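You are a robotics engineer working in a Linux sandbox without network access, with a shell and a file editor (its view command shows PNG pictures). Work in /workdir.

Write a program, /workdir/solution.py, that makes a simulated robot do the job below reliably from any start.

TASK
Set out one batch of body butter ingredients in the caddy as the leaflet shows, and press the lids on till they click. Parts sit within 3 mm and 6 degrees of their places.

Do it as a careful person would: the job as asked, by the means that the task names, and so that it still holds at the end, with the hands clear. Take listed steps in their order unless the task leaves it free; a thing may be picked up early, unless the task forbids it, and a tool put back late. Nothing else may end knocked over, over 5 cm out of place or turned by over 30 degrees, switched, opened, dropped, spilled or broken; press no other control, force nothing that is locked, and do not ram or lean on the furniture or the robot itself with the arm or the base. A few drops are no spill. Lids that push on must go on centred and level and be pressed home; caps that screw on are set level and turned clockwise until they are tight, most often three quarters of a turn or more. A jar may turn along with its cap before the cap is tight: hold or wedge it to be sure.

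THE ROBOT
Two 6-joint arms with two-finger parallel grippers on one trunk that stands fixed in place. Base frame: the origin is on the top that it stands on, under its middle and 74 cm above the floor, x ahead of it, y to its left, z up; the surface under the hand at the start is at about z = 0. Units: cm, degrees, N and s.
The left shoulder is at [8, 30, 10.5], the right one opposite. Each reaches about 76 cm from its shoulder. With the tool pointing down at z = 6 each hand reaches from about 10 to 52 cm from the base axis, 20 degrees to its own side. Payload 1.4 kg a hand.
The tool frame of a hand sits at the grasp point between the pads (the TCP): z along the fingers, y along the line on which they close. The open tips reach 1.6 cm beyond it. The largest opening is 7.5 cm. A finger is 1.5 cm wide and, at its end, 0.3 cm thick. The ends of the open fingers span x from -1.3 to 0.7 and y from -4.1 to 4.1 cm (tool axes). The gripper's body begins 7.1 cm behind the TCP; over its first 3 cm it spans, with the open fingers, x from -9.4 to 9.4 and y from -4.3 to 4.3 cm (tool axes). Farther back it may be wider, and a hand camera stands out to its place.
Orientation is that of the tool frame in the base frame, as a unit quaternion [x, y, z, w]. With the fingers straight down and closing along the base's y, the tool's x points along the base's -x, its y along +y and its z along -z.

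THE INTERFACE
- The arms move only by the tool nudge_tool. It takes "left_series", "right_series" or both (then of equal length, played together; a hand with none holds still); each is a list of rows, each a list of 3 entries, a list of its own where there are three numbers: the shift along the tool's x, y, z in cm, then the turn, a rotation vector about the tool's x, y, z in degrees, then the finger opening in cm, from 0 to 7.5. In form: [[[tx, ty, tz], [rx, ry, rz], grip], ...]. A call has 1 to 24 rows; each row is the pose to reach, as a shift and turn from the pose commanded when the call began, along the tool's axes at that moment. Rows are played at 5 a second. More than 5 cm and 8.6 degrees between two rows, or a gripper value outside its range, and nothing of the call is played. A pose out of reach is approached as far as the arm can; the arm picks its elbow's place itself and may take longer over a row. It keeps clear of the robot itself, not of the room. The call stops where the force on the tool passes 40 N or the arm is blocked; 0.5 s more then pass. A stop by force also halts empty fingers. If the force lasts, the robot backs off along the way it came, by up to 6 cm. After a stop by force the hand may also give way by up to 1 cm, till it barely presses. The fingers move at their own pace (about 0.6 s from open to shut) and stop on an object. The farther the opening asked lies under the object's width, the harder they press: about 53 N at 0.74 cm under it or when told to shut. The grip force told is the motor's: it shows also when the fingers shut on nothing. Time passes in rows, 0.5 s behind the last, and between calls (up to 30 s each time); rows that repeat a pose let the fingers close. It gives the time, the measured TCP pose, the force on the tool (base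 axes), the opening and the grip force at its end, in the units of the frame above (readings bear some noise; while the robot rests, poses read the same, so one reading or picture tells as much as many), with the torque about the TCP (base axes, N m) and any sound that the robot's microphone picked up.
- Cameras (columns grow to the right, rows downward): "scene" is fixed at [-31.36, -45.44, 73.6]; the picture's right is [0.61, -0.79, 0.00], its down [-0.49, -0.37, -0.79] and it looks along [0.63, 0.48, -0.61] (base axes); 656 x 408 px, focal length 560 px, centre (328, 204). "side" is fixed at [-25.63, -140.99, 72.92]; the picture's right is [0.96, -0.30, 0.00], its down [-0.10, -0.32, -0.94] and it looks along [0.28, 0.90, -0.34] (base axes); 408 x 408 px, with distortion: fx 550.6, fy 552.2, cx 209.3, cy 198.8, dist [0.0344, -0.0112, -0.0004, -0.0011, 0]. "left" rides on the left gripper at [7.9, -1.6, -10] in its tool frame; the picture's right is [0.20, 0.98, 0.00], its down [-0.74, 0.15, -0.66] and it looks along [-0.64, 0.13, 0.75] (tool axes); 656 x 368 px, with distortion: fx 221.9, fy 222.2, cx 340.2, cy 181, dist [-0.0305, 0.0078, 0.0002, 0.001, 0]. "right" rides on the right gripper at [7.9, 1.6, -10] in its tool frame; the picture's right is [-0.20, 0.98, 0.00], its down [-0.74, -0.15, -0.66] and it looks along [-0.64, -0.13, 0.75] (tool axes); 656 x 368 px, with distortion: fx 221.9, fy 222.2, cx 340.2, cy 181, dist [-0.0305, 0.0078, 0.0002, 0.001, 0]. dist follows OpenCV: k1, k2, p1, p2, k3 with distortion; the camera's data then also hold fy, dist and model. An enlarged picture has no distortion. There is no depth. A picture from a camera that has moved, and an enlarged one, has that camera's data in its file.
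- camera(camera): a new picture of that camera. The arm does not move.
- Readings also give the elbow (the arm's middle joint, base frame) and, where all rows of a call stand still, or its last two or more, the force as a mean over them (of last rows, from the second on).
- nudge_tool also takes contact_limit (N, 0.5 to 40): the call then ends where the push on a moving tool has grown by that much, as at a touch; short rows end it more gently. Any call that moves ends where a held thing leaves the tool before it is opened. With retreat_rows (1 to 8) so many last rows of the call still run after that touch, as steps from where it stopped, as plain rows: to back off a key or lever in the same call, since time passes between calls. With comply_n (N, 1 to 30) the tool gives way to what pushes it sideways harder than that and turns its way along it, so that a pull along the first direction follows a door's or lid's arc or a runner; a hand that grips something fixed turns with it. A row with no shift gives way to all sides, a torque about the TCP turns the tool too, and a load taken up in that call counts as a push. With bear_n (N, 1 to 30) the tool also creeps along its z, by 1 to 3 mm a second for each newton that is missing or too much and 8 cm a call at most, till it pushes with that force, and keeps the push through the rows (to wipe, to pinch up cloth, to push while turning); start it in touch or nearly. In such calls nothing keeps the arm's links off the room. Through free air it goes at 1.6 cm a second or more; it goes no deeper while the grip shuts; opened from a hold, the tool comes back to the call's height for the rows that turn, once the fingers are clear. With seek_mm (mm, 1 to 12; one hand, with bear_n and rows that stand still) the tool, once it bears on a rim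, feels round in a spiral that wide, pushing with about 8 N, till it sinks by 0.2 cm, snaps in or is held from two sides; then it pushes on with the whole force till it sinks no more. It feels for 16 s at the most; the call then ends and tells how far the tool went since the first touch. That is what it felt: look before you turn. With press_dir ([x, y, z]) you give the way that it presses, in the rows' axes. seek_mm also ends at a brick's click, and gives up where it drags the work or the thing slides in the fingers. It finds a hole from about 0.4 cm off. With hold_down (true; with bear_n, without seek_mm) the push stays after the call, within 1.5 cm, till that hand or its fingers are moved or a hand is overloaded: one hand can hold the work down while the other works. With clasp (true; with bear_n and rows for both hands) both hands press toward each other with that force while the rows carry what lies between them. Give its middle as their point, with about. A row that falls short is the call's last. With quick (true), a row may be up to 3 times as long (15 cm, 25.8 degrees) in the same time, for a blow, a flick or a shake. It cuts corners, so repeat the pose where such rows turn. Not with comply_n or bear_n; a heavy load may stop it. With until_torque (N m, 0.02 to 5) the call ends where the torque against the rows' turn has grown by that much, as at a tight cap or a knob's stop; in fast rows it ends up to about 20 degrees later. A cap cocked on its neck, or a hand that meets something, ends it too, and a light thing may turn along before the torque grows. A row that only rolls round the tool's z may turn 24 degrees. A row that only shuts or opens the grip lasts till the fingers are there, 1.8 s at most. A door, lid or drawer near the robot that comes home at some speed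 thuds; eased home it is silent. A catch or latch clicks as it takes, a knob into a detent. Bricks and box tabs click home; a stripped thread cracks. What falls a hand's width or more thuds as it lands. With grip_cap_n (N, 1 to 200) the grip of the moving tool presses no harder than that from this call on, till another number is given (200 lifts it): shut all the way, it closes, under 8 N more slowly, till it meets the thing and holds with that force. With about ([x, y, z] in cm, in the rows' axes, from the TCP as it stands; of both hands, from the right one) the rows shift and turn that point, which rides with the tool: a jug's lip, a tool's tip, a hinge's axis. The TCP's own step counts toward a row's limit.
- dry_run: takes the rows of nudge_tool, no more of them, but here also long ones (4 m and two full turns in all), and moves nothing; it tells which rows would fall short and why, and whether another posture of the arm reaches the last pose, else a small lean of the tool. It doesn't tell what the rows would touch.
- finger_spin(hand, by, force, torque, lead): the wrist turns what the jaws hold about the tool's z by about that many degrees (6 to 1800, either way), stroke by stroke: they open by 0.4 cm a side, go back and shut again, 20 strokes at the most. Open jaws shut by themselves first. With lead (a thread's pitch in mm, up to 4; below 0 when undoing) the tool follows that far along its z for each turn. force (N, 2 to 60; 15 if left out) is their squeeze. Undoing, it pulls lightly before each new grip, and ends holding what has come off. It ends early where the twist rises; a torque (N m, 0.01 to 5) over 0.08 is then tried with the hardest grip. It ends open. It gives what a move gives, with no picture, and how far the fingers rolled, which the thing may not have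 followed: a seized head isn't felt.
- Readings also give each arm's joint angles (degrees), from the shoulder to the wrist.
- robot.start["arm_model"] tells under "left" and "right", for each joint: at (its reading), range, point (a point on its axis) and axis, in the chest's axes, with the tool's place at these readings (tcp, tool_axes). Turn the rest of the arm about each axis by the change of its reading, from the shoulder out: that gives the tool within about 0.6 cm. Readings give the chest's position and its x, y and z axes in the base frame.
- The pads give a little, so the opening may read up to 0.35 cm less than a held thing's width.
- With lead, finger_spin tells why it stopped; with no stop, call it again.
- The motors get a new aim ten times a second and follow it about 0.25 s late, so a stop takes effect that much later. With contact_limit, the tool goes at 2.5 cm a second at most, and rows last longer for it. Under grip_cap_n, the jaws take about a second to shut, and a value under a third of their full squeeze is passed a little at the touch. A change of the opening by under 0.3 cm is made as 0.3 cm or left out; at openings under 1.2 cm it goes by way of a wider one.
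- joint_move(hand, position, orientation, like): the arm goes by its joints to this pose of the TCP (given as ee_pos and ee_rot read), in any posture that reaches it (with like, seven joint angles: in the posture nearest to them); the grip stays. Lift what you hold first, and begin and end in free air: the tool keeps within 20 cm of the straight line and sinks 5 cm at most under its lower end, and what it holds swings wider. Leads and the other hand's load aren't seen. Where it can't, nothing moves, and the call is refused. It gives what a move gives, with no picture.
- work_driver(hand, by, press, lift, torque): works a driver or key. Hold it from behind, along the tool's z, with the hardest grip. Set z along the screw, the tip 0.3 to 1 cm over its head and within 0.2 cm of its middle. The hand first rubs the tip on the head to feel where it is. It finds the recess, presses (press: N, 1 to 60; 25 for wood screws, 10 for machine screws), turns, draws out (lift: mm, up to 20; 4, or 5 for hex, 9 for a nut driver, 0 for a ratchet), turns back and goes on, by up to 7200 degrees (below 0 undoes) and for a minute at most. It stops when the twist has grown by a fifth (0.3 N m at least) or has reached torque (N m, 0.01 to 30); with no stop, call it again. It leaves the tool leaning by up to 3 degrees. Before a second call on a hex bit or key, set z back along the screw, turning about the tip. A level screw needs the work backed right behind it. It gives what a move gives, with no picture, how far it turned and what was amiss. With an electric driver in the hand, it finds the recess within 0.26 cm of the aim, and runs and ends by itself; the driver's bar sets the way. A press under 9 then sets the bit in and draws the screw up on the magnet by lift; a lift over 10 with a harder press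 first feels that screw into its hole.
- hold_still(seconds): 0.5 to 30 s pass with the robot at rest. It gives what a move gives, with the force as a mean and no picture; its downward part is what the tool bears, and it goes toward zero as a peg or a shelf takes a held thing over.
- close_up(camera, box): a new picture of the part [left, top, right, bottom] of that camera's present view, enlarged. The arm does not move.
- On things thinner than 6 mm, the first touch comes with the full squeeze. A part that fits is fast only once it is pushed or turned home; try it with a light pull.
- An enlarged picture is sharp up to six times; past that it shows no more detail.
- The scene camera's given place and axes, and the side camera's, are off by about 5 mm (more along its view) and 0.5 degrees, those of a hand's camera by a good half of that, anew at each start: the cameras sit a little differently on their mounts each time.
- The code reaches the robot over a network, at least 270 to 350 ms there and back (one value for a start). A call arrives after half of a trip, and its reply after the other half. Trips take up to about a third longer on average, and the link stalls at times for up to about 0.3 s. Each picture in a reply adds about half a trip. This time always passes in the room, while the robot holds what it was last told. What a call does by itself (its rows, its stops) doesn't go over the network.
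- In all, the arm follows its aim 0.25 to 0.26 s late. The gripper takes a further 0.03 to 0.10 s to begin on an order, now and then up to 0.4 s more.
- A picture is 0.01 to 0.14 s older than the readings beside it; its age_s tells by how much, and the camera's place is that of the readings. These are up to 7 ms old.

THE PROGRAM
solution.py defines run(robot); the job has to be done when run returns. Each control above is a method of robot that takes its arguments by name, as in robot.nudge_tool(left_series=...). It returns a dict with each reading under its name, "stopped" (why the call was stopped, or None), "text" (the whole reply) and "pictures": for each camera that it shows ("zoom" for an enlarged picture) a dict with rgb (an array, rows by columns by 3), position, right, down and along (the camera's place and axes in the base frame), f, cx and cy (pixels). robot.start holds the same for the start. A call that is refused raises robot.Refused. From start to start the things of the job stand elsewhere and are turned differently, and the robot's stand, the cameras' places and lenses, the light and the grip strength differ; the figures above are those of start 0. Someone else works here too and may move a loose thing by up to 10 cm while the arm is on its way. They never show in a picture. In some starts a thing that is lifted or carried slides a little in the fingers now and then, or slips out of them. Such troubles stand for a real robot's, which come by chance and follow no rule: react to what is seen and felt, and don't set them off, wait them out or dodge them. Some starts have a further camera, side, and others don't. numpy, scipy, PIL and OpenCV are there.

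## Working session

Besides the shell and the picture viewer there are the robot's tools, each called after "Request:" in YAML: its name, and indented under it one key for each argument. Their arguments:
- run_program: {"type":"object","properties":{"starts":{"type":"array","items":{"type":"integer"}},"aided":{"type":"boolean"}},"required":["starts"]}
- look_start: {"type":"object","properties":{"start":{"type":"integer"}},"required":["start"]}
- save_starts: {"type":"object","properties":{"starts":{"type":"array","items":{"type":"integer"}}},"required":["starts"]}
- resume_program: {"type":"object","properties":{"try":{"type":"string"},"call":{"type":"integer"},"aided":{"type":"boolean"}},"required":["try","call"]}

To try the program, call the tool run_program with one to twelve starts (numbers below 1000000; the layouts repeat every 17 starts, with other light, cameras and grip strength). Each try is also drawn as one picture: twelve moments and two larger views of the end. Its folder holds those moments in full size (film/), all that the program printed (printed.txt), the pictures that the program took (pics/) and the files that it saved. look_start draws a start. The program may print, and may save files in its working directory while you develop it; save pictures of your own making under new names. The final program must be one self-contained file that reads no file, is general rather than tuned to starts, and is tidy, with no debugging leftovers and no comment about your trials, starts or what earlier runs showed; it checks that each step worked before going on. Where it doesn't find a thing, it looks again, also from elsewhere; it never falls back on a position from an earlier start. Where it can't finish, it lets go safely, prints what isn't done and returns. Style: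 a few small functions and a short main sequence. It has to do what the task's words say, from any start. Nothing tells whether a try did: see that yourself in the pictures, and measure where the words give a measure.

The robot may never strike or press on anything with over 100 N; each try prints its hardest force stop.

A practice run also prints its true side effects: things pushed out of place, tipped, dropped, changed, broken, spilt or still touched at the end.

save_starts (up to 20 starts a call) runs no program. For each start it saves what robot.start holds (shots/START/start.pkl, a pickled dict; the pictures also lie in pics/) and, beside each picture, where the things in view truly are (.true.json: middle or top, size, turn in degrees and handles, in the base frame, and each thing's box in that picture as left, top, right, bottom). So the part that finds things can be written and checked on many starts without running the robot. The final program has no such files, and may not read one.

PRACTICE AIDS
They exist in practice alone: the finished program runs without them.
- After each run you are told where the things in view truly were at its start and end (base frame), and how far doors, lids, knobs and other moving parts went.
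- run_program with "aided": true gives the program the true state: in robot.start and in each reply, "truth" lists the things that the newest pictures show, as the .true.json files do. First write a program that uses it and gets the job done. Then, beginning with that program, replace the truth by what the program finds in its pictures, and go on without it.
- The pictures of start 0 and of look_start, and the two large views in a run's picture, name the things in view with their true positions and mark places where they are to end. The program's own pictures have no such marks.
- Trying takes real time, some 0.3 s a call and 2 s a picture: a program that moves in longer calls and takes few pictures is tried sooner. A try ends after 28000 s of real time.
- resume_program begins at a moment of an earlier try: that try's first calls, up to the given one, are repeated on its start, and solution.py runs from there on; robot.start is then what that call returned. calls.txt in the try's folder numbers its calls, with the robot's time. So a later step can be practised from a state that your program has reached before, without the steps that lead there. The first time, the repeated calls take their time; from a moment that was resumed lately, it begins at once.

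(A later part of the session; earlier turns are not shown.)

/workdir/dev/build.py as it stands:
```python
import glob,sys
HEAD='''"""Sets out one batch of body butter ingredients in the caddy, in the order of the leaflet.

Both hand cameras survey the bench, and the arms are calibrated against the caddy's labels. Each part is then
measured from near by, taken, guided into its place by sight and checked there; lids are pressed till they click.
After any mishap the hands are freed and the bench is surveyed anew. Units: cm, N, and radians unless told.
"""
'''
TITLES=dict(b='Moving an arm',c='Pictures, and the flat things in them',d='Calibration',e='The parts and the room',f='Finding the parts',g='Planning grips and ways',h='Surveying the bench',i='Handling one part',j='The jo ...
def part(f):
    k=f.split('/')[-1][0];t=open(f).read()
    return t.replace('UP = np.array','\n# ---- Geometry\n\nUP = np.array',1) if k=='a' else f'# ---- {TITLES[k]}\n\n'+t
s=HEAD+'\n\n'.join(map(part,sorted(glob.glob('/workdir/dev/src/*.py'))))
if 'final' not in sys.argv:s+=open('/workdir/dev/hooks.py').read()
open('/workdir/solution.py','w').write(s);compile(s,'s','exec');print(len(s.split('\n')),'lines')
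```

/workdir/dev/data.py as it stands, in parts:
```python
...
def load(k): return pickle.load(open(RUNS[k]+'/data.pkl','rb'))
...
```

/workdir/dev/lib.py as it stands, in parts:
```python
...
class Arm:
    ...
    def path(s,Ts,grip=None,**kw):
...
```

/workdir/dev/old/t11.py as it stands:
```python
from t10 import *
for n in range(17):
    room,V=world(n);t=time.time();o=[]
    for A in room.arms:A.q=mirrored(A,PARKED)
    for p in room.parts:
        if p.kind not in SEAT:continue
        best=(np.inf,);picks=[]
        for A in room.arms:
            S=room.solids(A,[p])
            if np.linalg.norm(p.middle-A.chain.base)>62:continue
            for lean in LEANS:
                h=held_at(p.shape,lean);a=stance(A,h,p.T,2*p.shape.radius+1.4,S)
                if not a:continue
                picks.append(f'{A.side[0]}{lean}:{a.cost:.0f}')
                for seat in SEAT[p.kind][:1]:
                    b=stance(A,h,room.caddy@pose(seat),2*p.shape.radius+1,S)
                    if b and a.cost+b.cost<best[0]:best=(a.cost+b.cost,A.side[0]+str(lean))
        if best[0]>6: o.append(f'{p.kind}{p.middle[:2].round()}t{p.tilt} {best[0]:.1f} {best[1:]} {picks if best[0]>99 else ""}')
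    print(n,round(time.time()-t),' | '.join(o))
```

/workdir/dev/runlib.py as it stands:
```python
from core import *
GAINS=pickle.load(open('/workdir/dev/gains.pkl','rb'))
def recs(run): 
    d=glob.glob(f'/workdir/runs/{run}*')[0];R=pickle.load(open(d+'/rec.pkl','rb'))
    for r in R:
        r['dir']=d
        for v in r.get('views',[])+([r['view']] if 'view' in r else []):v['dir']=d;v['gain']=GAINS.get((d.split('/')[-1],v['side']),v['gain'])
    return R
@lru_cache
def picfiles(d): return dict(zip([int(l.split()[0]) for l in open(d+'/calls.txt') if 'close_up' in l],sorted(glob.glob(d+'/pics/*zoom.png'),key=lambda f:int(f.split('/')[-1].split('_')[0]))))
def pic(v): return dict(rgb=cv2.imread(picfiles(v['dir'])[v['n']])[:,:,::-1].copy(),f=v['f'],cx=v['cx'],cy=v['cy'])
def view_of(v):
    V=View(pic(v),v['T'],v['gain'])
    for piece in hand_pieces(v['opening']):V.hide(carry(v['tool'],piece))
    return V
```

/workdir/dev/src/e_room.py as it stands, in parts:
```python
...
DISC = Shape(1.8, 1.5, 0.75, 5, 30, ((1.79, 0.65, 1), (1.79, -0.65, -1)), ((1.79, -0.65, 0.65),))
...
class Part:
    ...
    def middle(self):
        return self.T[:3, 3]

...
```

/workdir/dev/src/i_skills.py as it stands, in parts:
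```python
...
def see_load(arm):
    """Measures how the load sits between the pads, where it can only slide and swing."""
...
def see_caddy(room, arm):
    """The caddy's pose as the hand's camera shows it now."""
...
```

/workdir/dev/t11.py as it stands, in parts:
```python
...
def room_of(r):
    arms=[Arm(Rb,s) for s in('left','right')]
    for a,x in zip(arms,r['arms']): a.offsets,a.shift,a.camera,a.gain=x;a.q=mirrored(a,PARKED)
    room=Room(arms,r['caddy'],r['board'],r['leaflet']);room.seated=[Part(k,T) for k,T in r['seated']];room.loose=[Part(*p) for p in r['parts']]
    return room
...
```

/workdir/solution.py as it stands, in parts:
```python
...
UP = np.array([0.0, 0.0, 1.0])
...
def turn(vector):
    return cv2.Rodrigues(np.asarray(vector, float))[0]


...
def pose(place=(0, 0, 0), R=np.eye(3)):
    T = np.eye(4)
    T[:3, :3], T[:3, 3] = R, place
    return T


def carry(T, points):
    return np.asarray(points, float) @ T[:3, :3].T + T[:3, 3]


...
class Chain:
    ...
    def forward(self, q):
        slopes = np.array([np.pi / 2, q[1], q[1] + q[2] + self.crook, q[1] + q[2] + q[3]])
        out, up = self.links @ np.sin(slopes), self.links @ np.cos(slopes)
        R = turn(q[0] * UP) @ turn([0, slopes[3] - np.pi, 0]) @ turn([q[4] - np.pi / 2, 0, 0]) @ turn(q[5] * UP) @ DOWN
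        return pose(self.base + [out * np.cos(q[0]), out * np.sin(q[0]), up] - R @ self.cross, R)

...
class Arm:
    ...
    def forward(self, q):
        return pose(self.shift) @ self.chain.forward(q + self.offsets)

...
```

Request:
run_program:
  starts: [300,301,302,303,304,305,306,307,308,309,310,311]
  aided: false

```text
start 300: the program ran to its end; ended at 1040 s after 587 calls; force stops 0; side effects: none; picture: runs/022_start300/film.png
truly, at the start (base frame, cm): ingredient caddy middle [35.6, -1.0, 2.3], turned -90.0 degrees; small glass pot middle [42.6, -20.5, 2.9], turned -90.0 degrees; small glass pot middle [34.7, -20.3, 2.9], turned 83.0 degrees; small glass pot middle [24.6, -20.5, 2.9], turned -90.0 degrees; beeswax disc middle [29.1, 19.0, 1.8], turned -90.0 degrees; shea butter disc middle [44.1, 19.0, 1.8], turned -90.0 degrees; shea butter disc middle [28.5, 28.3, 1.8], turned -59.0 degrees; coconut oil disc middle [8.6, 11.2, 0.8], turned -126.0 degrees; coconut oil disc middle [37.6, 33.1, 1.4], turned -68.0 degrees; lavender vial middle [10.8, -8.5, 3.5], turned 71.0 degrees; tea tree vial middle [19.9, -11.0, 4.5], turned -59.0 degrees; pot lid middle [48.2, -31.9, 1.5], turned -161.0 degrees; pot lid middle [33.6, -29.3, 1.7], turned -90.0 degrees; pot lid middle [22.7, -32.1, 1.7], turned 0.0 degrees; cocoa butter disc middle [44.1, 26.5, 1.8], turned -90.0 degrees; cocoa butter disc middle [36.6, 19.0, 1.8], turned -90.0 degrees
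truly, at the end (base frame, cm): ingredient caddy middle [35.6, -1.0, 2.3], turned -90.0 degrees; small glass pot middle [39.3, -0.9, 4.1], turned -51.0 degrees; small glass pot middle [39.3, 7.1, 4.1], turned 112.0 degrees; small glass pot middle [39.2, -9.1, 4.1], turned -70.0 degrees; beeswax disc middle [39.3, 7.3, 3.4], turned -120.0 degrees; shea butter disc middle [39.2, -0.9, 3.4], turned -111.0 degrees; shea butter disc middle [39.3, -0.8, 4.9], turned -120.0 degrees; coconut oil disc middle [39.2, -9.1, 3.4], turned 173.0 degrees; coconut oil disc middle [39.1, -9.1, 4.9], turned 157.0 degrees; lavender vial middle [31.5, 8.6, 5.7], turned 122.0 degrees; tea tree vial middle [31.4, -10.6, 5.7], turned -79.0 degrees; pot lid middle [39.3, 7.1, 5.8], turned -94.0 degrees; pot lid middle [39.2, -9.1, 5.8], turned -50.0 degrees; pot lid middle [39.3, -0.9, 5.8], turned 90.0 degrees; cocoa butter disc middle [36.6, 19.0, 1.8], turned -90.0 degrees; cocoa butter disc middle [44.1, 26.5, 1.8], turned -90.0 degrees
Looking again, as the pot is not where it was.
The batch is set out and the lids have clicked.

start 301: the program ran to its end; ended at 1023 s after 568 calls; force stops 0; side effects: none; picture: runs/022_start301/film.png
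truly, at the start (base frame, cm): ingredient caddy middle [33.5, 7.4, 2.3], turned 92.0 degrees; small glass pot middle [43.3, -10.8, 2.9], turned 33.0 degrees; small glass pot middle [34.5, -14.6, 2.9], turned -52.0 degrees; small glass pot middle [20.3, -13.7, 3.0], turned -8.0 degrees; beeswax disc middle [29.1, 24.0, 1.8], turned -90.0 degrees; shea butter disc middle [44.8, 25.7, 1.8], turned -96.0 degrees; shea butter disc middle [29.1, 36.8, 1.8], turned 165.0 degrees; coconut oil disc middle [24.1, 25.8, 1.8], turned -96.0 degrees; coconut oil disc middle [36.6, 31.5, 1.8], turned -90.0 degrees; lavender vial middle [6.2, -7.5, 3.5], turned 0.0 degrees; tea tree vial middle [21.6, 4.0, 4.5], turned -90.0 degrees; pot lid middle [46.6, -26.0, 1.7], turned 38.0 degrees; pot lid middle [34.8, -28.9, 1.7], turned -176.0 degrees; pot lid middle [26.6, -22.5, 1.7], turned -81.0 degrees; cocoa butter disc middle [44.1, 31.5, 1.8], turned -90.0 degrees; cocoa butter disc middle [36.6, 24.0, 1.8], turned -90.0 degrees
truly, at the end (base frame, cm): ingredient caddy middle [33.5, 7.4, 2.3], turned 92.0 degrees; small glass pot middle [29.8, 7.3, 4.1], turned 87.0 degrees; small glass pot middle [30.2, -0.9, 4.1], turned -21.0 degrees; small glass pot middle [29.7, 15.4, 4.1], turned 44.0 degrees; beeswax disc middle [30.3, -0.9, 3.4], turned -137.0 degrees; shea butter disc middle [29.7, 7.2, 4.9], turned -93.0 degrees; shea butter disc middle [29.8, 7.4, 3.4], turned 100.0 degrees; coconut oil disc middle [29.6, 15.3, 3.4], turned -121.0 degrees; coconut oil disc middle [29.6, 15.5, 4.9], turned -119.0 degrees; lavender vial middle [38.1, -2.0, 5.7], turned -29.0 degrees; tea tree vial middle [37.3, 17.1, 5.7], turned -48.0 degrees; pot lid middle [29.7, 15.4, 5.8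], turned 102.0 degrees; pot lid middle [29.8, 7.3, 5.8], turned -105.0 degrees; pot lid middle [30.2, -0.9, 5.8], turned -28.0 degrees; cocoa butter disc middle [36.6, 24.0, 1.8], turned -90.0 degrees; guest towel middle [29.6, -45.3, 1.9], its own corners [[24.0, -34.4, 0.3], [22.4, -48.2, 1.9], [18.6, -56.2, 0.7], [31.4, -35.6, 5.0]], 33% lying open
Looking again, as the pot is not where it was.
The batch is set out and the lids have clicked.

start 302: the program ran to its end; ended at 1012 s after 593 calls; force stops 0; side effects: none; picture: runs/022_start302/film.png
truly, at the start (base frame, cm): ingredient caddy middle [33.3, 1.4, 2.3], turned -89.0 degrees; small glass pot middle [43.8, -15.9, 2.9], turned -68.0 degrees; small glass pot middle [33.6, -20.5, 2.9], turned -90.0 degrees; small glass pot middle [24.6, -20.5, 2.9], turned -90.0 degrees; beeswax disc middle [40.6, 32.6, 1.5], turned -55.0 degrees; shea butter disc middle [44.1, 19.0, 1.8], turned -90.0 degrees; shea butter disc middle [29.1, 26.5, 1.8], turned -90.0 degrees; coconut oil disc middle [10.9, 10.9, 0.8], turned -107.0 degrees; coconut oil disc middle [32.4, 32.8, 1.5], turned -86.0 degrees; lavender vial middle [13.1, -13.6, 3.5], turned -37.0 degrees; tea tree vial middle [20.1, -8.6, 4.5], turned -24.0 degrees; pot lid middle [40.5, -29.7, 1.7], turned 5.0 degrees; pot lid middle [32.5, -28.6, 1.7], turned -125.0 degrees; pot lid middle [16.8, -35.0, 1.2], turned 103.0 degrees; cocoa butter disc middle [44.1, 26.5, 1.8], turned -90.0 degrees; cocoa butter disc middle [36.6, 19.0, 1.8], turned -90.0 degrees
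truly, at the end (base frame, cm): ingredient caddy middle [33.3, 1.4, 2.3], turned -89.0 degrees; small glass pot middle [37.0, 1.3, 4.1], turned -27.0 degrees; small glass pot middle [36.8, 9.6, 4.1], turned -59.0 degrees; small glass pot middle [37.1, -6.7, 4.1], turned -80.0 degrees; beeswax disc middle [36.9, 9.7, 3.4], turned -172.0 degrees; shea butter disc middle [36.9, 1.2, 3.4], turned -121.0 degrees; shea butter disc middle [37.0, 1.2, 4.9], turned -130.0 degrees; coconut oil disc middle [37.0, -6.7, 3.4], turned -148.0 degrees; coconut oil disc middle [37.0, -6.8, 4.9], turned 143.0 degrees; lavender vial middle [28.9, 10.8, 5.7], turned 14.0 degrees; tea tree vial middle [29.2, -8.2, 5.7], turned -45.0 degrees; pot lid middle [36.9, 1.3, 5.9], turned 64.0 degrees; pot lid middle [36.8, 9.6, 5.8], turned -56.0 degrees; pot lid middle [37.1, -6.7, 5.8], turned -7.0 degrees; cocoa butter disc middle [36.6, 19.0, 1.8], turned -90.0 degrees; cocoa butter disc middle [44.1, 26.5, 1.8], turned -90.0 degrees
The batch is set out and the lids have clicked.

start 303: the program ran to its end; ended at 1092 s after 601 calls; force stops 0; side effects: none; picture: runs/022_start303/film.png
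truly, at the start (base frame, cm): ingredient caddy middle [35.6, 9.0, 2.3], turned -90.0 degrees; small glass pot middle [42.6, -10.5, 2.9], turned -90.0 degrees; small glass pot middle [31.5, -8.3, 2.9], turned -22.0 degrees; small glass pot middle [17.1, -23.9, 3.0], turned 11.0 degrees; beeswax disc middle [29.1, 29.0, 1.8], turned -90.0 degrees; shea butter disc middle [44.1, 29.0, 1.8], turned -90.0 degrees; shea butter disc middle [30.5, 38.6, 1.8], turned 103.0 degrees; coconut oil disc middle [15.5, 24.1, 1.4], turned -63.0 degrees; coconut oil disc middle [42.1, 42.9, 1.4], turned 75.0 degrees; lavender vial middle [23.5, 3.6, 4.5], turned -65.0 degrees; tea tree vial middle [21.6, 9.0, 4.5], turned -90.0 degrees; pot lid middle [47.4, -21.2, 1.7], turned 59.0 degrees; pot lid middle [34.9, -24.5, 1.5], turned -178.0 degrees; pot lid middle [19.5, -9.2, 1.7], turned -60.0 degrees; cocoa butter disc middle [36.6, 29.0, 1.8], turned -90.0 degrees; cocoa butter disc middle [44.1, 36.5, 1.8], turned -90.0 degrees
truly, at the end (base frame, cm): ingredient caddy middle [35.6, 9.0, 2.3], turned -90.0 degrees; small glass pot middle [39.3, 0.9, 4.1], turned -61.0 degrees; small glass pot middle [39.3, 9.0, 4.1], turned -25.0 degrees; small glass pot middle [39.4, 17.3, 4.1], turned 82.0 degrees; beeswax disc middle [39.2, 17.2, 3.4], turned -110.0 degrees; shea butter disc middle [39.4, 9.1, 4.9], turned -118.0 degrees; shea butter disc middle [39.3, 8.9, 3.4], turned 48.0 degrees; coconut oil disc middle [39.3, 0.7, 4.9], turned 137.0 degrees; coconut oil disc middle [39.4, 0.9, 3.4], turned -52.0 degrees; lavender vial middle [31.4, 18.4, 5.7], turned -16.0 degrees; tea tree vial middle [31.3, -0.5, 5.7], turned -129.0 degrees; pot lid middle [39.3, 0.9, 5.8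], turned 88.0 degrees; pot lid middle [39.3, 9.0, 5.8], turned -68.0 degrees; pot lid middle [39.4, 17.3, 5.8], turned 2.0 degrees; cocoa butter disc middle [36.6, 29.0, 1.8], turned -90.0 degrees; guest towel middle [29.6, -40.3, 1.9], its own corners [[24.0, -29.4, 0.3], [22.4, -43.2, 1.9], [18.6, -51.2, 0.7], [31.5, -30.6, 5.0]], 33% lying open
Looking again, as the pot sits oddly in the hand.
The batch is set out and the lids have clicked.

start 304: the program ran to its end; ended at 1087 s after 607 calls; force stops 0; side effects: none; picture: runs/022_start304/film.png
truly, at the start (base frame, cm): ingredient caddy middle [35.6, 9.0, 2.3], turned -90.0 degrees; small glass pot middle [42.5, -9.4, 2.9], turned 39.0 degrees; small glass pot middle [33.6, -10.5, 2.9], turned -90.0 degrees; small glass pot middle [10.4, -8.1, 1.9], turned -176.0 degrees; beeswax disc middle [29.1, 29.0, 1.8], turned -90.0 degrees; shea butter disc middle [43.9, 27.5, 1.8], turned -102.0 degrees; shea butter disc middle [43.0, 43.0, 1.4], turned -103.0 degrees; coconut oil disc middle [16.0, 30.0, 1.5], turned 89.0 degrees; coconut oil disc middle [29.5, 37.8, 1.8], turned -2.0 degrees; lavender vial middle [20.8, -3.6, 4.5], turned -70.0 degrees; tea tree vial middle [21.6, 7.4, 4.5], turned -22.0 degrees; pot lid middle [48.4, -23.8, 1.3], turned -5.0 degrees; pot lid middle [40.5, -18.3, 1.7], turned -108.0 degrees; pot lid middle [28.5, -21.4, 1.7], turned 105.0 degrees; cocoa butter disc middle [36.6, 29.0, 1.8], turned -90.0 degrees; cocoa butter disc middle [44.1, 36.5, 1.8], turned -90.0 degrees
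truly, at the end (base frame, cm): ingredient caddy middle [35.6, 9.0, 2.3], turned -90.0 degrees; small glass pot middle [39.3, 0.7, 4.1], turned 69.0 degrees; small glass pot middle [39.3, 17.2, 4.1], turned -39.0 degrees; small glass pot middle [39.3, 9.0, 4.1], turned -116.0 degrees; beeswax disc middle [39.2, 17.1, 3.4], turned -106.0 degrees; shea butter disc middle [39.2, 8.9, 3.4], turned -148.0 degrees; shea butter disc middle [39.3, 9.0, 4.9], turned 148.0 degrees; coconut oil disc middle [39.3, 0.6, 4.9], turned 97.0 degrees; coconut oil disc middle [39.2, 0.5, 3.4], turned -69.0 degrees; lavender vial middle [31.4, 18.5, 5.7], turned -10.0 degrees; tea tree vial middle [31.4, -0.6, 5.7], turned -33.0 degrees; pot lid middle [39.3, 9.0, 5.8], turned 48.0 degrees; pot lid middle [39.3, 0.7, 5.9], turned -58.0 degrees; pot lid middle [39.3, 17.2, 5.8], turned 136.0 degrees; cocoa butter disc middle [36.6, 29.0, 1.8], turned -90.0 degrees; guest towel middle [29.6, -40.3, 1.9], its own corners [[24.0, -29.4, 0.3], [22.4, -43.2, 1.9], [18.6, -51.2, 0.7], [31.4, -30.6, 5.0]], 33% lying open
Looking again, as the lid is not where it was.
The batch is set out and the lids have clicked.

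start 305: the program ran to its end; ended at 875 s after 509 calls; force stops 0; side effects: none; picture: runs/022_start305/film.png
truly, at the start (base frame, cm): ingredient caddy middle [35.6, 29.0, 2.3], turned -90.0 degrees; small glass pot middle [44.8, 8.3, 2.9], turned -160.0 degrees; small glass pot middle [33.6, 9.5, 2.9], turned -90.0 degrees; small glass pot middle [14.7, 12.8, 2.5], turned 130.0 degrees; beeswax disc middle [29.1, 49.0, 1.8], turned -90.0 degrees; shea butter disc middle [42.8, 49.8, 1.8], turned 13.0 degrees; shea butter disc middle [38.8, 59.8, 1.8], turned -161.0 degrees; coconut oil disc middle [10.5, 48.9, 0.8], turned 97.0 degrees; coconut oil disc middle [28.3, 63.1, 1.4], turned 100.0 degrees; lavender vial middle [21.4, 17.2, 4.5], turned -105.0 degrees; tea tree vial middle [12.0, 20.6, 3.5], turned 146.0 degrees; pot lid middle [48.4, -3.0, 1.3], turned -161.0 degrees; pot lid middle [33.6, 0.7, 1.7], turned -90.0 degrees; pot lid middle [17.7, -2.7, 1.5], turned -79.0 degrees; green prep board middle [32.6, 29.0, 0.5], turned -90.0 degrees; guest towel middle [29.6, -20.3, 1.9], its own corners [[24.0, -9.4, 0.3], [22.4, -23.2, 1.9], [18.6, -31.2, 0.7], [31.4, -10.6, 5.0]], 33% lying open
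truly, at the end (base frame, cm): ingredient caddy middle [35.6, 29.0, 2.3], turned -90.0 degrees; small glass pot middle [39.2, 20.8, 4.1], turned -151.0 degrees; small glass pot middle [39.2, 37.1, 4.1], turned -30.0 degrees; small glass pot middle [39.2, 29.0, 4.1], turned -121.0 degrees; beeswax disc middle [39.3, 37.0, 3.4], turned -113.0 degrees; shea butter disc middle [39.1, 29.0, 3.4], turned -28.0 degrees; shea butter disc middle [39.1, 28.9, 4.9], turned -171.0 degrees; coconut oil disc middle [39.1, 20.9, 3.4], turned -14.0 degrees; coconut oil disc middle [39.2, 20.8, 4.9], turned 1.0 degrees; lavender vial middle [31.3, 38.5, 5.7], turned -55.0 degrees; tea tree vial middle [31.4, 19.6, 5.7], turned 87.0 degrees; pot lid middle [39.2, 29.0, 5.8], turned -119.0 degrees; pot lid middle [39.2, 20.8, 5.8], turned -68.0 degrees; pot lid middle [39.2, 37.1, 5.8], turned 38.0 degrees; clove vial middle [21.6, 37.5, 4.5], turned -90.0 degrees; green prep board middle [32.6, 29.0, 0.5], turned -90.0 degrees
The batch is set out and the lids have clicked.

start 306: the program ran to its end; ended at 999 s after 574 calls; force stops 0; side effects: none; picture: runs/022_start306/film.png
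truly, at the start (base frame, cm): ingredient caddy middle [35.6, 19.0, 2.3], turned -90.0 degrees; small glass pot middle [45.2, -1.4, 2.9], turned -88.0 degrees; small glass pot middle [33.6, -0.5, 2.9], turned -90.0 degrees; small glass pot middle [9.7, -8.3, 1.9], turned -28.0 degrees; beeswax disc middle [38.1, 45.8, 1.8], turned 1.0 degrees; shea butter disc middle [44.1, 39.0, 1.8], turned -90.0 degrees; shea butter disc middle [28.9, 51.3, 1.8], turned -21.0 degrees; coconut oil disc middle [16.8, 41.8, 1.8], turned 47.0 degrees; coconut oil disc middle [31.9, 44.5, 1.8], turned -113.0 degrees; lavender vial middle [18.4, 5.9, 4.5], turned -25.0 degrees; tea tree vial middle [24.7, 19.4, 4.5], turned -176.0 degrees; pot lid middle [43.6, -13.9, 1.7], turned -103.0 degrees; pot lid middle [33.6, -9.3, 1.7], turned -90.0 degrees; pot lid middle [25.5, -0.5, 1.7], turned -29.0 degrees; cocoa butter disc middle [36.6, 39.0, 1.8], turned -90.0 degrees; guest towel middle [29.6, -30.3, 1.9], its own corners [[24.0, -19.4, 0.3], [22.4, -33.2, 1.9], [18.6, -41.2, 0.7], [31.4, -20.6, 5.0]], 33% lying open
truly, at the end (base frame, cm): ingredient caddy middle [35.6, 19.0, 2.3], turned -90.0 degrees; small glass pot middle [39.3, 10.8, 4.1], turned -98.0 degrees; small glass pot middle [39.3, 18.9, 4.1], turned -50.0 degrees; small glass pot middle [39.3, 27.3, 4.1], turned 37.0 degrees; beeswax disc middle [39.5, 27.3, 3.4], turned -31.0 degrees; shea butter disc middle [39.2, 18.8, 3.4], turned -122.0 degrees; shea butter disc middle [39.1, 18.9, 4.9], turned -80.0 degrees; coconut oil disc middle [39.3, 10.9, 4.9], turned -53.0 degrees; coconut oil disc middle [39.3, 10.7, 3.4], turned -174.0 degrees; lavender vial middle [31.5, 28.5, 5.7], turned 26.0 degrees;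 tea tree vial middle [31.4, 9.4, 5.7], turned -156.0 degrees; pot lid middle [39.3, 10.8, 5.8], turned -64.0 degrees; pot lid middle [39.3, 18.9, 5.8], turned -69.0 degrees; pot lid middle [39.3, 27.3, 5.8], turned 56.0 degrees; clove vial middle [21.6, 27.5, 4.5], turned -90.0 degrees; guest towel middle [29.6, -30.3, 1.9], its own corners [[24.0, -19.4, 0.3], [22.4, -33.2, 1.9], [18.6, -41.2, 0.7], [31.4, -20.6, 5.0]], 33% lying open
Looking again, as the pot did not come along.
The batch is set out and the lids have clicked.

start 307: the program ran to its end; ended at 1153 s after 660 calls; force stops 0; side effects: none; picture: runs/022_start307/film.png
truly, at the start (base frame, cm): ingredient caddy middle [35.6, -1.0, 2.3], turned -90.0 degrees; small glass pot middle [42.6, -20.5, 2.9], turned -90.0 degrees; small glass pot middle [33.6, -20.5, 2.9], turned -90.0 degrees; small glass pot middle [15.7, -22.5, 2.7], turned 86.0 degrees; beeswax disc middle [29.0, 16.2, 1.8], turned -139.0 degrees; shea butter disc middle [44.1, 19.0, 1.8], turned -90.0 degrees; shea butter disc middle [29.1, 26.5, 1.8], turned -90.0 degrees; coconut oil disc middle [15.4, 18.6, 1.4], turned -114.0 degrees; coconut oil disc middle [36.7, 28.1, 1.8], turned 22.0 degrees; lavender vial middle [17.2, -12.8, 4.5], turned -122.0 degrees; tea tree vial middle [25.3, 0.0, 4.5], turned 124.0 degrees; pot lid middle [49.0, -31.0, 1.5], turned 13.0 degrees; pot lid middle [39.3, -31.1, 1.7], turned -58.0 degrees; pot lid middle [24.5, -31.2, 1.7], turned -111.0 degrees; cocoa butter disc middle [44.1, 26.5, 1.8], turned -90.0 degrees; cocoa butter disc middle [36.6, 19.0, 1.8], turned -90.0 degrees
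truly, at the end (base frame, cm): ingredient caddy middle [35.6, -1.0, 2.3], turned -90.0 degrees; small glass pot middle [39.3, -9.1, 4.1], turned -67.0 degrees; small glass pot middle [39.3, -0.9, 4.1], turned -59.0 degrees; small glass pot middle [39.3, 7.3, 4.1], turned -105.0 degrees; beeswax disc middle [39.3, 7.3, 3.4], turned -145.0 degrees; shea butter disc middle [39.3, -0.9, 4.9], turned -133.0 degrees; shea butter disc middle [39.2, -0.8, 3.4], turned -149.0 degrees; coconut oil disc middle [39.3, -9.2, 4.9], turned 131.0 degrees; coconut oil disc middle [39.3, -9.1, 3.4], turned -18.0 degrees; lavender vial middle [31.4, 8.6, 5.7], turned -82.0 degrees; tea tree vial middle [31.3, -10.4, 5.7], turned 115.0 degrees; pot lid middle [39.3, 7.3, 5.8], turned 62.0 degrees; pot lid middle [39.3, -0.9, 5.9], turned -7.0 degrees; pot lid middle [39.3, -9.1, 5.8], turned -75.0 degrees; cocoa butter disc middle [36.6, 19.0, 1.8], turned -90.0 degrees; cocoa butter disc middle [44.1, 26.5, 1.8], turned -90.0 degrees
Looking again, as the lid is not where it was.
The batch is set out and the lids have clicked.

start 308: the program ran to its end; ended at 953 s after 550 calls; force stops 0; side effects: none; picture: runs/022_start308/film.png
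truly, at the start (base frame, cm): ingredient caddy middle [35.6, -1.0, 2.3], turned -90.0 degrees; small glass pot middle [42.6, -20.5, 2.9], turned -90.0 degrees; small glass pot middle [33.6, -20.5, 2.9], turned -90.0 degrees; small glass pot middle [10.1, -17.8, 1.9], turned 91.0 degrees; beeswax disc middle [28.6, 20.5, 1.8], turned 83.0 degrees; shea butter disc middle [43.2, 19.3, 1.8], turned 33.0 degrees; shea butter disc middle [30.3, 27.9, 1.8], turned -101.0 degrees; coconut oil disc middle [10.4, 13.0, 0.8], turned 42.0 degrees; coconut oil disc middle [36.6, 26.5, 1.8], turned -90.0 degrees; lavender vial middle [24.0, -12.6, 4.5], turned -32.0 degrees; tea tree vial middle [10.7, -9.7, 3.5], turned 57.0 degrees; pot lid middle [48.2, -33.6, 1.3], turned 124.0 degrees; pot lid middle [33.6, -29.3, 1.7], turned -90.0 degrees; pot lid middle [26.3, -33.7, 1.7], turned -79.0 degrees; cocoa butter disc middle [44.1, 26.5, 1.8], turned -90.0 degrees; cocoa butter disc middle [36.6, 19.0, 1.8], turned -90.0 degrees
truly, at the end (base frame, cm): ingredient caddy middle [35.6, -1.0, 2.3], turned -90.0 degrees; small glass pot middle [39.3, -1.1, 4.1], turned -62.0 degrees; small glass pot middle [39.3, -9.1, 4.1], turned -61.0 degrees; small glass pot middle [39.3, 7.2, 4.1], turned 169.0 degrees; beeswax disc middle [39.3, 7.1, 3.4], turned 52.0 degrees; shea butter disc middle [39.3, -1.0, 4.9], turned -12.0 degrees; shea butter disc middle [39.4, -1.0, 3.4], turned -143.0 degrees; coconut oil disc middle [39.3, -9.3, 3.4], turned -5.0 degrees; coconut oil disc middle [39.2, -9.0, 4.9], turned -130.0 degrees; lavender vial middle [31.3, 8.4, 5.7], turned 8.0 degrees; tea tree vial middle [31.5, -10.6, 5.7], turned 16.0 degrees; pot lid middle [39.3, 7.2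, 5.8], turned -149.0 degrees; pot lid middle [39.3, -1.1, 5.8], turned -50.0 degrees; pot lid middle [39.3, -9.1, 5.8], turned -18.0 degrees; cocoa butter disc middle [36.6, 19.0, 1.8], turned -90.0 degrees; cocoa butter disc middle [44.1, 26.5, 1.8], turned -90.0 degrees
The batch is set out and the lids have clicked.

start 309: the program ran to its end; ended at 1110 s after 630 calls; force stops 0; side effects: none; picture: runs/022_start309/film.png
truly, at the start (base frame, cm): ingredient caddy middle [36.8, 1.4, 2.3], turned 92.0 degrees; small glass pot middle [42.6, -20.5, 2.9], turned -90.0 degrees; small glass pot middle [34.3, -18.2, 2.9], turned 23.0 degrees; small glass pot middle [24.4, -33.2, 2.9], turned 16.0 degrees; beeswax disc middle [36.2, 32.8, 1.4], turned -177.0 degrees; shea butter disc middle [41.9, 18.4, 1.8], turned 107.0 degrees; shea butter disc middle [29.9, 32.5, 1.6], turned 91.0 degrees; coconut oil disc middle [18.3, 21.8, 1.8], turned 30.0 degrees; coconut oil disc middle [29.0, 22.2, 1.8], turned 26.0 degrees; lavender vial middle [17.6, -11.8, 4.5], turned 126.0 degrees; tea tree vial middle [23.0, -2.1, 4.5], turned -13.0 degrees; pot lid middle [44.7, -27.6, 1.7], turned -178.0 degrees; pot lid middle [35.5, -29.3, 1.7], turned 150.0 degrees; pot lid middle [17.4, -22.0, 1.7], turned -42.0 degrees; cocoa butter disc middle [44.1, 26.5, 1.8], turned -90.0 degrees; cocoa butter disc middle [36.6, 19.0, 1.8], turned -90.0 degrees
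truly, at the end (base frame, cm): ingredient caddy middle [36.8, 1.4, 2.3], turned 93.0 degrees; small glass pot middle [32.8, 9.4, 4.1], turned -38.0 degrees; small glass pot middle [33.3, 1.3, 4.1], turned 68.0 degrees; small glass pot middle [33.6, -6.8, 4.1], turned 99.0 degrees; beeswax disc middle [33.8, -6.8, 3.4], turned 122.0 degrees; shea butter disc middle [33.4, 1.4, 3.4], turned 69.0 degrees; shea butter disc middle [33.2, 1.3, 4.9], turned -36.0 degrees; coconut oil disc middle [32.9, 9.4, 4.9], turned -15.0 degrees; coconut oil disc middle [32.7, 9.4, 3.4], turned 8.0 degrees; lavender vial middle [41.4, -7.9, 5.7], turned 98.0 degrees; tea tree vial middle [40.5, 11.0, 5.7], turned 30.0 degrees; pot lid middle [33.3, 1.3, 5.8], turned -126.0 degrees; pot lid middle [32.9, 9.4, 5.8], turned -146.0 degrees; pot lid middle [33.6, -6.8, 5.8], turned 21.0 degrees; cocoa butter disc middle [36.6, 19.0, 1.8], turned -90.0 degrees; cocoa butter disc middle [44.1, 26.5, 1.8], turned -90.0 degrees
Looking again, as the pot is not in the hand.
Looking again, as the beeswax is not where it was.
The batch is set out and the lids have clicked.

start 310: the program ran to its end; ended at 1283 s after 714 calls; force stops 0; side effects: none; picture: runs/022_start310/film.png
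truly, at the start (base frame, cm): ingredient caddy middle [35.6, 29.0, 2.3], turned -90.0 degrees; small glass pot middle [44.5, 8.6, 2.9], turned -157.0 degrees; small glass pot middle [33.6, 9.5, 2.9], turned -90.0 degrees; small glass pot middle [15.4, 6.3, 2.6], turned -56.0 degrees; beeswax disc middle [43.8, 63.1, 1.3], turned -23.0 degrees; shea butter disc middle [44.1, 49.0, 1.8], turned -90.0 degrees; shea butter disc middle [30.6, 55.9, 1.8], turned -177.0 degrees; coconut oil disc middle [10.5, 50.7, 0.8], turned 179.0 degrees; coconut oil disc middle [28.7, 49.4, 1.8], turned -93.0 degrees; lavender vial middle [13.1, 20.3, 1.5], turned -88.0 degrees; tea tree vial middle [12.7, 15.5, 1.5], turned 85.0 degrees; pot lid middle [45.6, -4.7, 1.5], turned -58.0 degrees; pot lid middle [35.2, -1.9, 1.7], turned -76.0 degrees; pot lid middle [26.7, 6.4, 1.7], turned -174.0 degrees; guest towel middle [29.6, -20.3, 1.9], its own corners [[24.0, -9.4, 0.3], [22.4, -23.2, 1.9], [18.6, -31.2, 0.7], [31.4, -10.6, 5.0]], 33% lying open; clove vial middle [21.6, 37.5, 4.5], turned -90.0 degrees
truly, at the end (base frame, cm): ingredient caddy middle [35.6, 29.0, 2.3], turned -90.0 degrees; small glass pot middle [39.2, 37.2, 4.1], turned -117.0 degrees; small glass pot middle [39.2, 20.8, 4.1], turned -94.0 degrees; small glass pot middle [39.2, 29.0, 4.1], turned 99.0 degrees; beeswax disc middle [39.1, 37.1, 3.4], turned -92.0 degrees; shea butter disc middle [39.1, 28.9, 4.9], turned -108.0 degrees; shea butter disc middle [39.2, 29.0, 3.4], turned 138.0 degrees; coconut oil disc middle [39.2, 20.8, 3.4], turned 114.0 degrees; coconut oil disc middle [39.2, 20.9, 4.9], turned -134.0 degrees; lavender vial middle [31.4, 38.6, 5.7], turned -51.0 degrees; tea tree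 vial middle [31.4, 19.4, 5.7], turned -59.0 degrees; pot lid middle [39.2, 29.0, 5.8], turned 12.0 degrees; pot lid middle [39.2, 37.2, 5.8], turned -26.0 degrees; pot lid middle [39.2, 20.8, 5.8], turned -153.0 degrees; clove vial middle [21.6, 37.5, 4.5], turned -90.0 degrees; green prep board middle [32.6, 29.0, 0.5], turned -90.0 degrees
Looking again, as the pot is not where it was.
Looking again, as the arm was stopped on its way.
The batch is set out and the lids have clicked.

start 311: the program ran to its end; ended at 1159 s after 634 calls; force stops 0; side effects: none; picture: runs/022_start311/film.png
truly, at the start (base frame, cm): ingredient caddy middle [35.6, 1.1, 2.3], turned 68.0 degrees; small glass pot middle [43.0, -22.2, 2.9], turned -43.0 degrees; small glass pot middle [36.1, -17.9, 2.9], turned -179.0 degrees; small glass pot middle [14.8, -22.7, 2.5], turned 127.0 degrees; beeswax disc middle [32.0, 25.1, 1.8], turned 126.0 degrees; shea butter disc middle [43.8, 20.7, 1.8], turned 84.0 degrees; shea butter disc middle [41.7, 31.8, 1.8], turned 110.0 degrees; coconut oil disc middle [19.0, 12.8, 1.8], turned -180.0 degrees; coconut oil disc middle [35.0, 31.4, 1.8], turned 85.0 degrees; lavender vial middle [9.6, -13.2, 3.5], turned 141.0 degrees; tea tree vial middle [17.1, -12.4, 4.5], turned 85.0 degrees; pot lid middle [43.3, -34.6, 1.5], turned -136.0 degrees; pot lid middle [32.4, -33.7, 1.7], turned -142.0 degrees; pot lid middle [28.3, -22.1, 1.7], turned 108.0 degrees; cocoa butter disc middle [44.1, 26.5, 1.8], turned -90.0 degrees; cocoa butter disc middle [36.6, 19.0, 1.8], turned -90.0 degrees
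truly, at the end (base frame, cm): ingredient caddy middle [35.6, 1.1, 2.3], turned 68.0 degrees; small glass pot middle [32.3, 2.3, 4.1], turned 2.0 degrees; small glass pot middle [35.3, 10.0, 4.1], turned -132.0 degrees; small glass pot middle [29.3, -5.1, 4.1], turned 74.0 degrees; beeswax disc middle [29.4, -5.0, 3.4], turned 86.0 degrees; shea butter disc middle [32.1, 2.4, 3.4], turned 93.0 degrees; shea butter disc middle [32.2, 2.4, 4.9], turned 106.0 degrees; coconut oil disc middle [35.2, 10.1, 4.9], turned -132.0 degrees; coconut oil disc middle [35.4, 10.1, 3.4], turned 49.0 degrees; lavender vial middle [36.0, -9.4, 5.7], turned 109.0 degrees; tea tree vial middle [43.0, 8.3, 5.7], turned 153.0 degrees; pot lid middle [35.3, 10.0, 5.8], turned -16.0 degrees; pot lid middle [32.3, 2.3, 5.8], turned -74.0 degrees; pot lid middle [29.3, -5.1, 5.8], turned 137.0 degrees; cocoa butter disc middle [36.6, 19.0, 1.8], turned -90.0 degrees; cocoa butter disc middle [44.1, 26.5, 1.8], turned -90.0 degrees
Looking again, as the pot is not in the hand.
Looking again, as the arm was stopped on its way.
The batch is set out and the lids have clicked.
```

```bash
cd /workdir/dev; cp ../solution.py old/solution_022.py; cp -r src old/src_022; ls ../runs/022_start304; cat t16.py; cat > t32.py <<'E'
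from t11 import *
NAMES={'beeswax disc':'beeswax','shea butter disc':'shea butter','coconut oil disc':'coconut oil','small glass pot':'pot'}
def tru(tr,kind,p):
    T=[np.array(t['centre']) for t in tr or [] if NAMES.get(t['name'])==kind]
    T=[t for t in T if np.linalg.norm(t-p)<1.2]
    return min(T,key=lambda t:np.linalg.norm(t-p)) if T else None
rows=[]
for d in sorted(glob.glob('/workdir/runs/02[013-9]*')):
    if not os.path.exists(d+'/rec.pkl'): continue
    R=recs(d.split('/')[-1]);room=room_of([r for r in R if r['what']=='survey'][0]);last=None;ins=None;pot=None;cad=None;al=None
    for r in R:
        if r['what']=='caddy' and r['score']>.8: cad=r
        if r['what']=='see_seated' and r['kind']=='pot': pot=r
        if r['what']=='see_load': last=r;lastcad=cad
        if r['what']=='play' and 'insert' in r['who'] and 'align' not in r['who']: ins=r
        if r['what']=='see_seated' and ins is not None and last and last['kind']==r['kind'] and r['kind']in NAMES.values():
            a=room.arms[ins['side']=='right'];tr=r['view']['truth'];load=np.linalg.inv(last['view']['tool'])@last['T']
            t0=tru(last['view']['truth'],r['kind'],last['T'][:3,3]);t1=tru(tr,r['kind'],r['T'][:3,3]);c=[t for t in tr if t['name']=='ingredient caddy']
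            if t0 is not None and t1 is not None and c:
                C=pose(c[0]['centre'],turn(np.radians(c[0]['yaw'])*UP)) if 'yaw' in c[0] else None
                if C is None: print(c[0]);raise SystemExit
                l=carry(np.linalg.inv(C),t1);nom=carry(C,[8.2*round(l[0]/8.2),3.6,0])
                p0=(a.forward(ins['q0'])@load)[:3,3];p1=(a.forward(ins['q'])@load)[:3,3];bias=t0-last['T'][:3,3]
                pt=tru(tr,'pot',np.r_[nom[:2],4.1]);pt=nom if pt is None else pt
                Rr=turn(-np.arctan2(*(nom-a.chain.base)[1::-1])*UP)
                rows.append((d[-3:],r['kind'],round(t1[2],1),ins['side'],np.array([Rr@v for v in (p0+bias-nom,p1-p0,t1-p1-bias,t1-nom,pt-nom,carry(np.linalg.inv(lastcad['T']),r['T'][:3,3])*0+r['T'][:3,3]-carry(cad['T'],[8.2*round(l[0]/8.2),3.6,0])-(t1-nom))])[:,:2]))
            ins=None
for name,sel in (('low discs',lambda r:r[1]!='pot' and r[2]<4),('high discs',lambda r:r[1]!='pot' and r[2]>4),('pots',lambda r:r[1]=='pot')):
  for side in ('left','right'):
    E=np.array([r[4] for r in rows if sel(r) and r[3]==side]);print(name,side,len(E))
    for k,n in enumerate(('aligned','insert drift','drop','final','pot','seen-true')): print('   ',n,'mean',E[:,k].mean(0),'sd',E[:,k].std(0),'max',np.linalg.norm(E[:,k],axis=1).max().round(2))
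pickle.dump(rows,open('disc.pkl','wb'))
E
python t32.py
```

```text
calls.txt
film
film.png
pics
printed.txt
solution.py
from runlib import *
import collections
N={'small glass pot':'pot','pot lid':'lid','beeswax disc':'beeswax','shea butter disc':'shea butter','coconut oil disc':'coconut oil','lavender vial':'lavender','tea tree vial':'tea tree'}
G=collections.defaultdict(list)
for d in sorted(sum((glob.glob(f'/workdir/runs/{a}*') for a in sys.argv[1:]),[])):
    try:R=[r for r in pickle.load(open(d+'/rec.pkl','rb')) if r['what']=='end']
    except Exception:continue
    T=list({(t['name'],tuple(t['centre'])):t for r in R for t in r['truth']}.values());C=[t for t in T if 'caddy' in t['name']]
    if not C:continue
    c=C[0];F=pose([*c['centre'][:2],3.5],turn(np.radians(c.get('turn',c.get('yaw')))*UP))
    for g in sum(leaflet_steps(),[]):
        p=carry(F,g.middle);near=lambda k:min([t for t in T if N.get(t['name'])==k],key=lambda t:np.linalg.norm(p-t['centre']),default=None)
        t=near(g.kind)
        if t is None or np.linalg.norm(p-t['centre'])>1:continue
        e=np.linalg.norm((p-t['centre'])[:2]);G[g.kind if g.shape is not DISC else 'disc%d'%(g.middle[2]>1)].append(e)
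        if g.shape is DISC and (o:=near('pot')) and np.linalg.norm(p-o['centre'])<2:G['rel%d'%(g.middle[2]>1)].append(np.linalg.norm(np.subtract(o['centre'],t['centre'])[:2]))
for k in G:print(k,len(G[k]),np.percentile(G[k],[10,50,75,90,100]),(np.array(G[k])>.3).sum())
print(t)
low discs left 53
    aligned mean [-0.07  0.02] sd [0.1  0.08] max 0.36
    insert drift mean [-0.01 -0.05] sd [0.09 0.12] max 0.3
    drop mean [0.04 0.05] sd [0.09 0.16] max 0.48
    final mean [-0.05  0.02] sd [0.09 0.12] max 0.28
    pot mean [-0.03  0.02] sd [0.06 0.06] max 0.15
    seen-true mean [-0.07  0.02] sd [0.04 0.03] max 0.13
low discs right 6
    aligned mean [-0.03  0.08] sd [0.09 0.08] max 0.21
    insert drift mean [ 0.01 -0.01] sd [0.07 0.1 ] max 0.26
    drop mean [-0.02 -0.17] sd [0.08 0.13] max 0.41
    final mean [-0.04 -0.11] sd [0.1  0.12] max 0.28
    pot mean [-0.03 -0.03] sd [0.07 0.1 ] max 0.17
    seen-true mean [-0.06  0.01] sd [0.04 0.02] max 0.11
high discs left 37
    aligned mean [-0.04  0.04] sd [0.11 0.08] max 0.25
    insert drift mean [-0.03 -0.04] sd [0.08 0.12] max 0.33
    drop mean [-0.02  0.04] sd [0.08 0.13] max 0.38
    final mean [-0.08  0.03] sd [0.11 0.11] max 0.28
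    pot mean [-0.01  0.03] sd [0.07 0.07] max 0.14
    seen-true mean [0.05 0.02] sd [0.17 0.12] max 1.09
high discs right 3
    aligned mean [0.05 0.08] sd [0.05 0.1 ] max 0.22
    insert drift mean [-0.03 -0.01] sd [0.08 0.08] max 0.14
    drop mean [-0.09  0.02] sd [0.1  0.04] max 0.24
    final mean [-0.07  0.08] sd [0.07 0.06] max 0.2
    pot mean [-0.03  0.02] sd [0.02 0.09] max 0.14
    seen-true mean [-0.03 -0.  ] sd [0.08 0.06] max 0.14
pots left 21
    aligned mean [0.05 0.02] sd [0.07 0.06] max 0.23
    insert drift mean [-0.07 -0.01] sd [0.1  0.12] max 0.32
    drop mean [ 0.01 -0.  ] sd [0.05 0.11] max 0.23
    final mean [-0.01  0.  ] sd [0.06 0.07] max 0.14
    pot mean [-0.01  0.  ] sd [0.06 0.07] max 0.14
    seen-true mean [-0.05  0.01] sd [0.03 0.03] max 0.12
pots right 39
    aligned mean [ 0.04 -0.  ] sd [0.07 0.07] max 0.2
    insert drift mean [-0.    0.06] sd [0.11 0.1 ] max 0.44
    drop mean [-0.03 -0.05] sd [0.04 0.11] max 0.33
    final mean [-0.    0.01] sd [0.06 0.08] max 0.17
    pot mean [-0.    0.01] sd [0.06 0.08] max 0.17
    seen-true mean [-0.05 -0.  ] sd [0.04 0.03] max 0.18
```

```bash
cd /workdir/dev; cp hooks.py hooks_base.py; cat >> hooks.py <<'E'
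_steps0 = leaflet_steps
def leaflet_steps(): return _steps0()[:6]
def _probe(tag, room, arm, goal):
    if goal.shape is not DISC: return
    keep = room.caddy, arm.load.T
    caddy = see_caddy(room, arm); before = carry(np.linalg.inv(caddy), (arm.tool @ arm.load.T)[:3, 3]); see_load(arm)
    _REC.append(dict(what="probe", tag=tag, goal=goal.middle.copy(), before=before, after=carry(np.linalg.inv(caddy), (arm.tool @ arm.load.T)[:3, 3]), truth=_S["truth"], kind=goal.kind, side=arm.side, caddy=caddy, tool=arm.tool, p=(arm.tool @ arm.load.T)[:3, 3]))
    room.caddy, arm.load.T = keep
_align1, _insert1, _seen1 = align, insert, see_seated
def align(room, arm, goal):
    t = _align1(room, arm, goal); _probe("aligned", room, arm, goal); return t
def insert(room, arm, goal):
    t = _insert1(room, arm, goal); _probe("inserted", room, arm, goal); return t
def see_seated(room, arm, part, spread):
    s = _seen1(room, arm, part, spread)
    if part.shape is DISC: _REC.append(dict(what="probe", tag="final", goal=part.middle.copy(), before=s.middle, after=s.middle, truth=_S["truth"], kind=part.kind, side=arm.side, caddy=room.caddy, tool=arm.tool, p=carry(room.caddy, s.middle)))
    return s
E
python build.py
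```

```text
1466 lines
```

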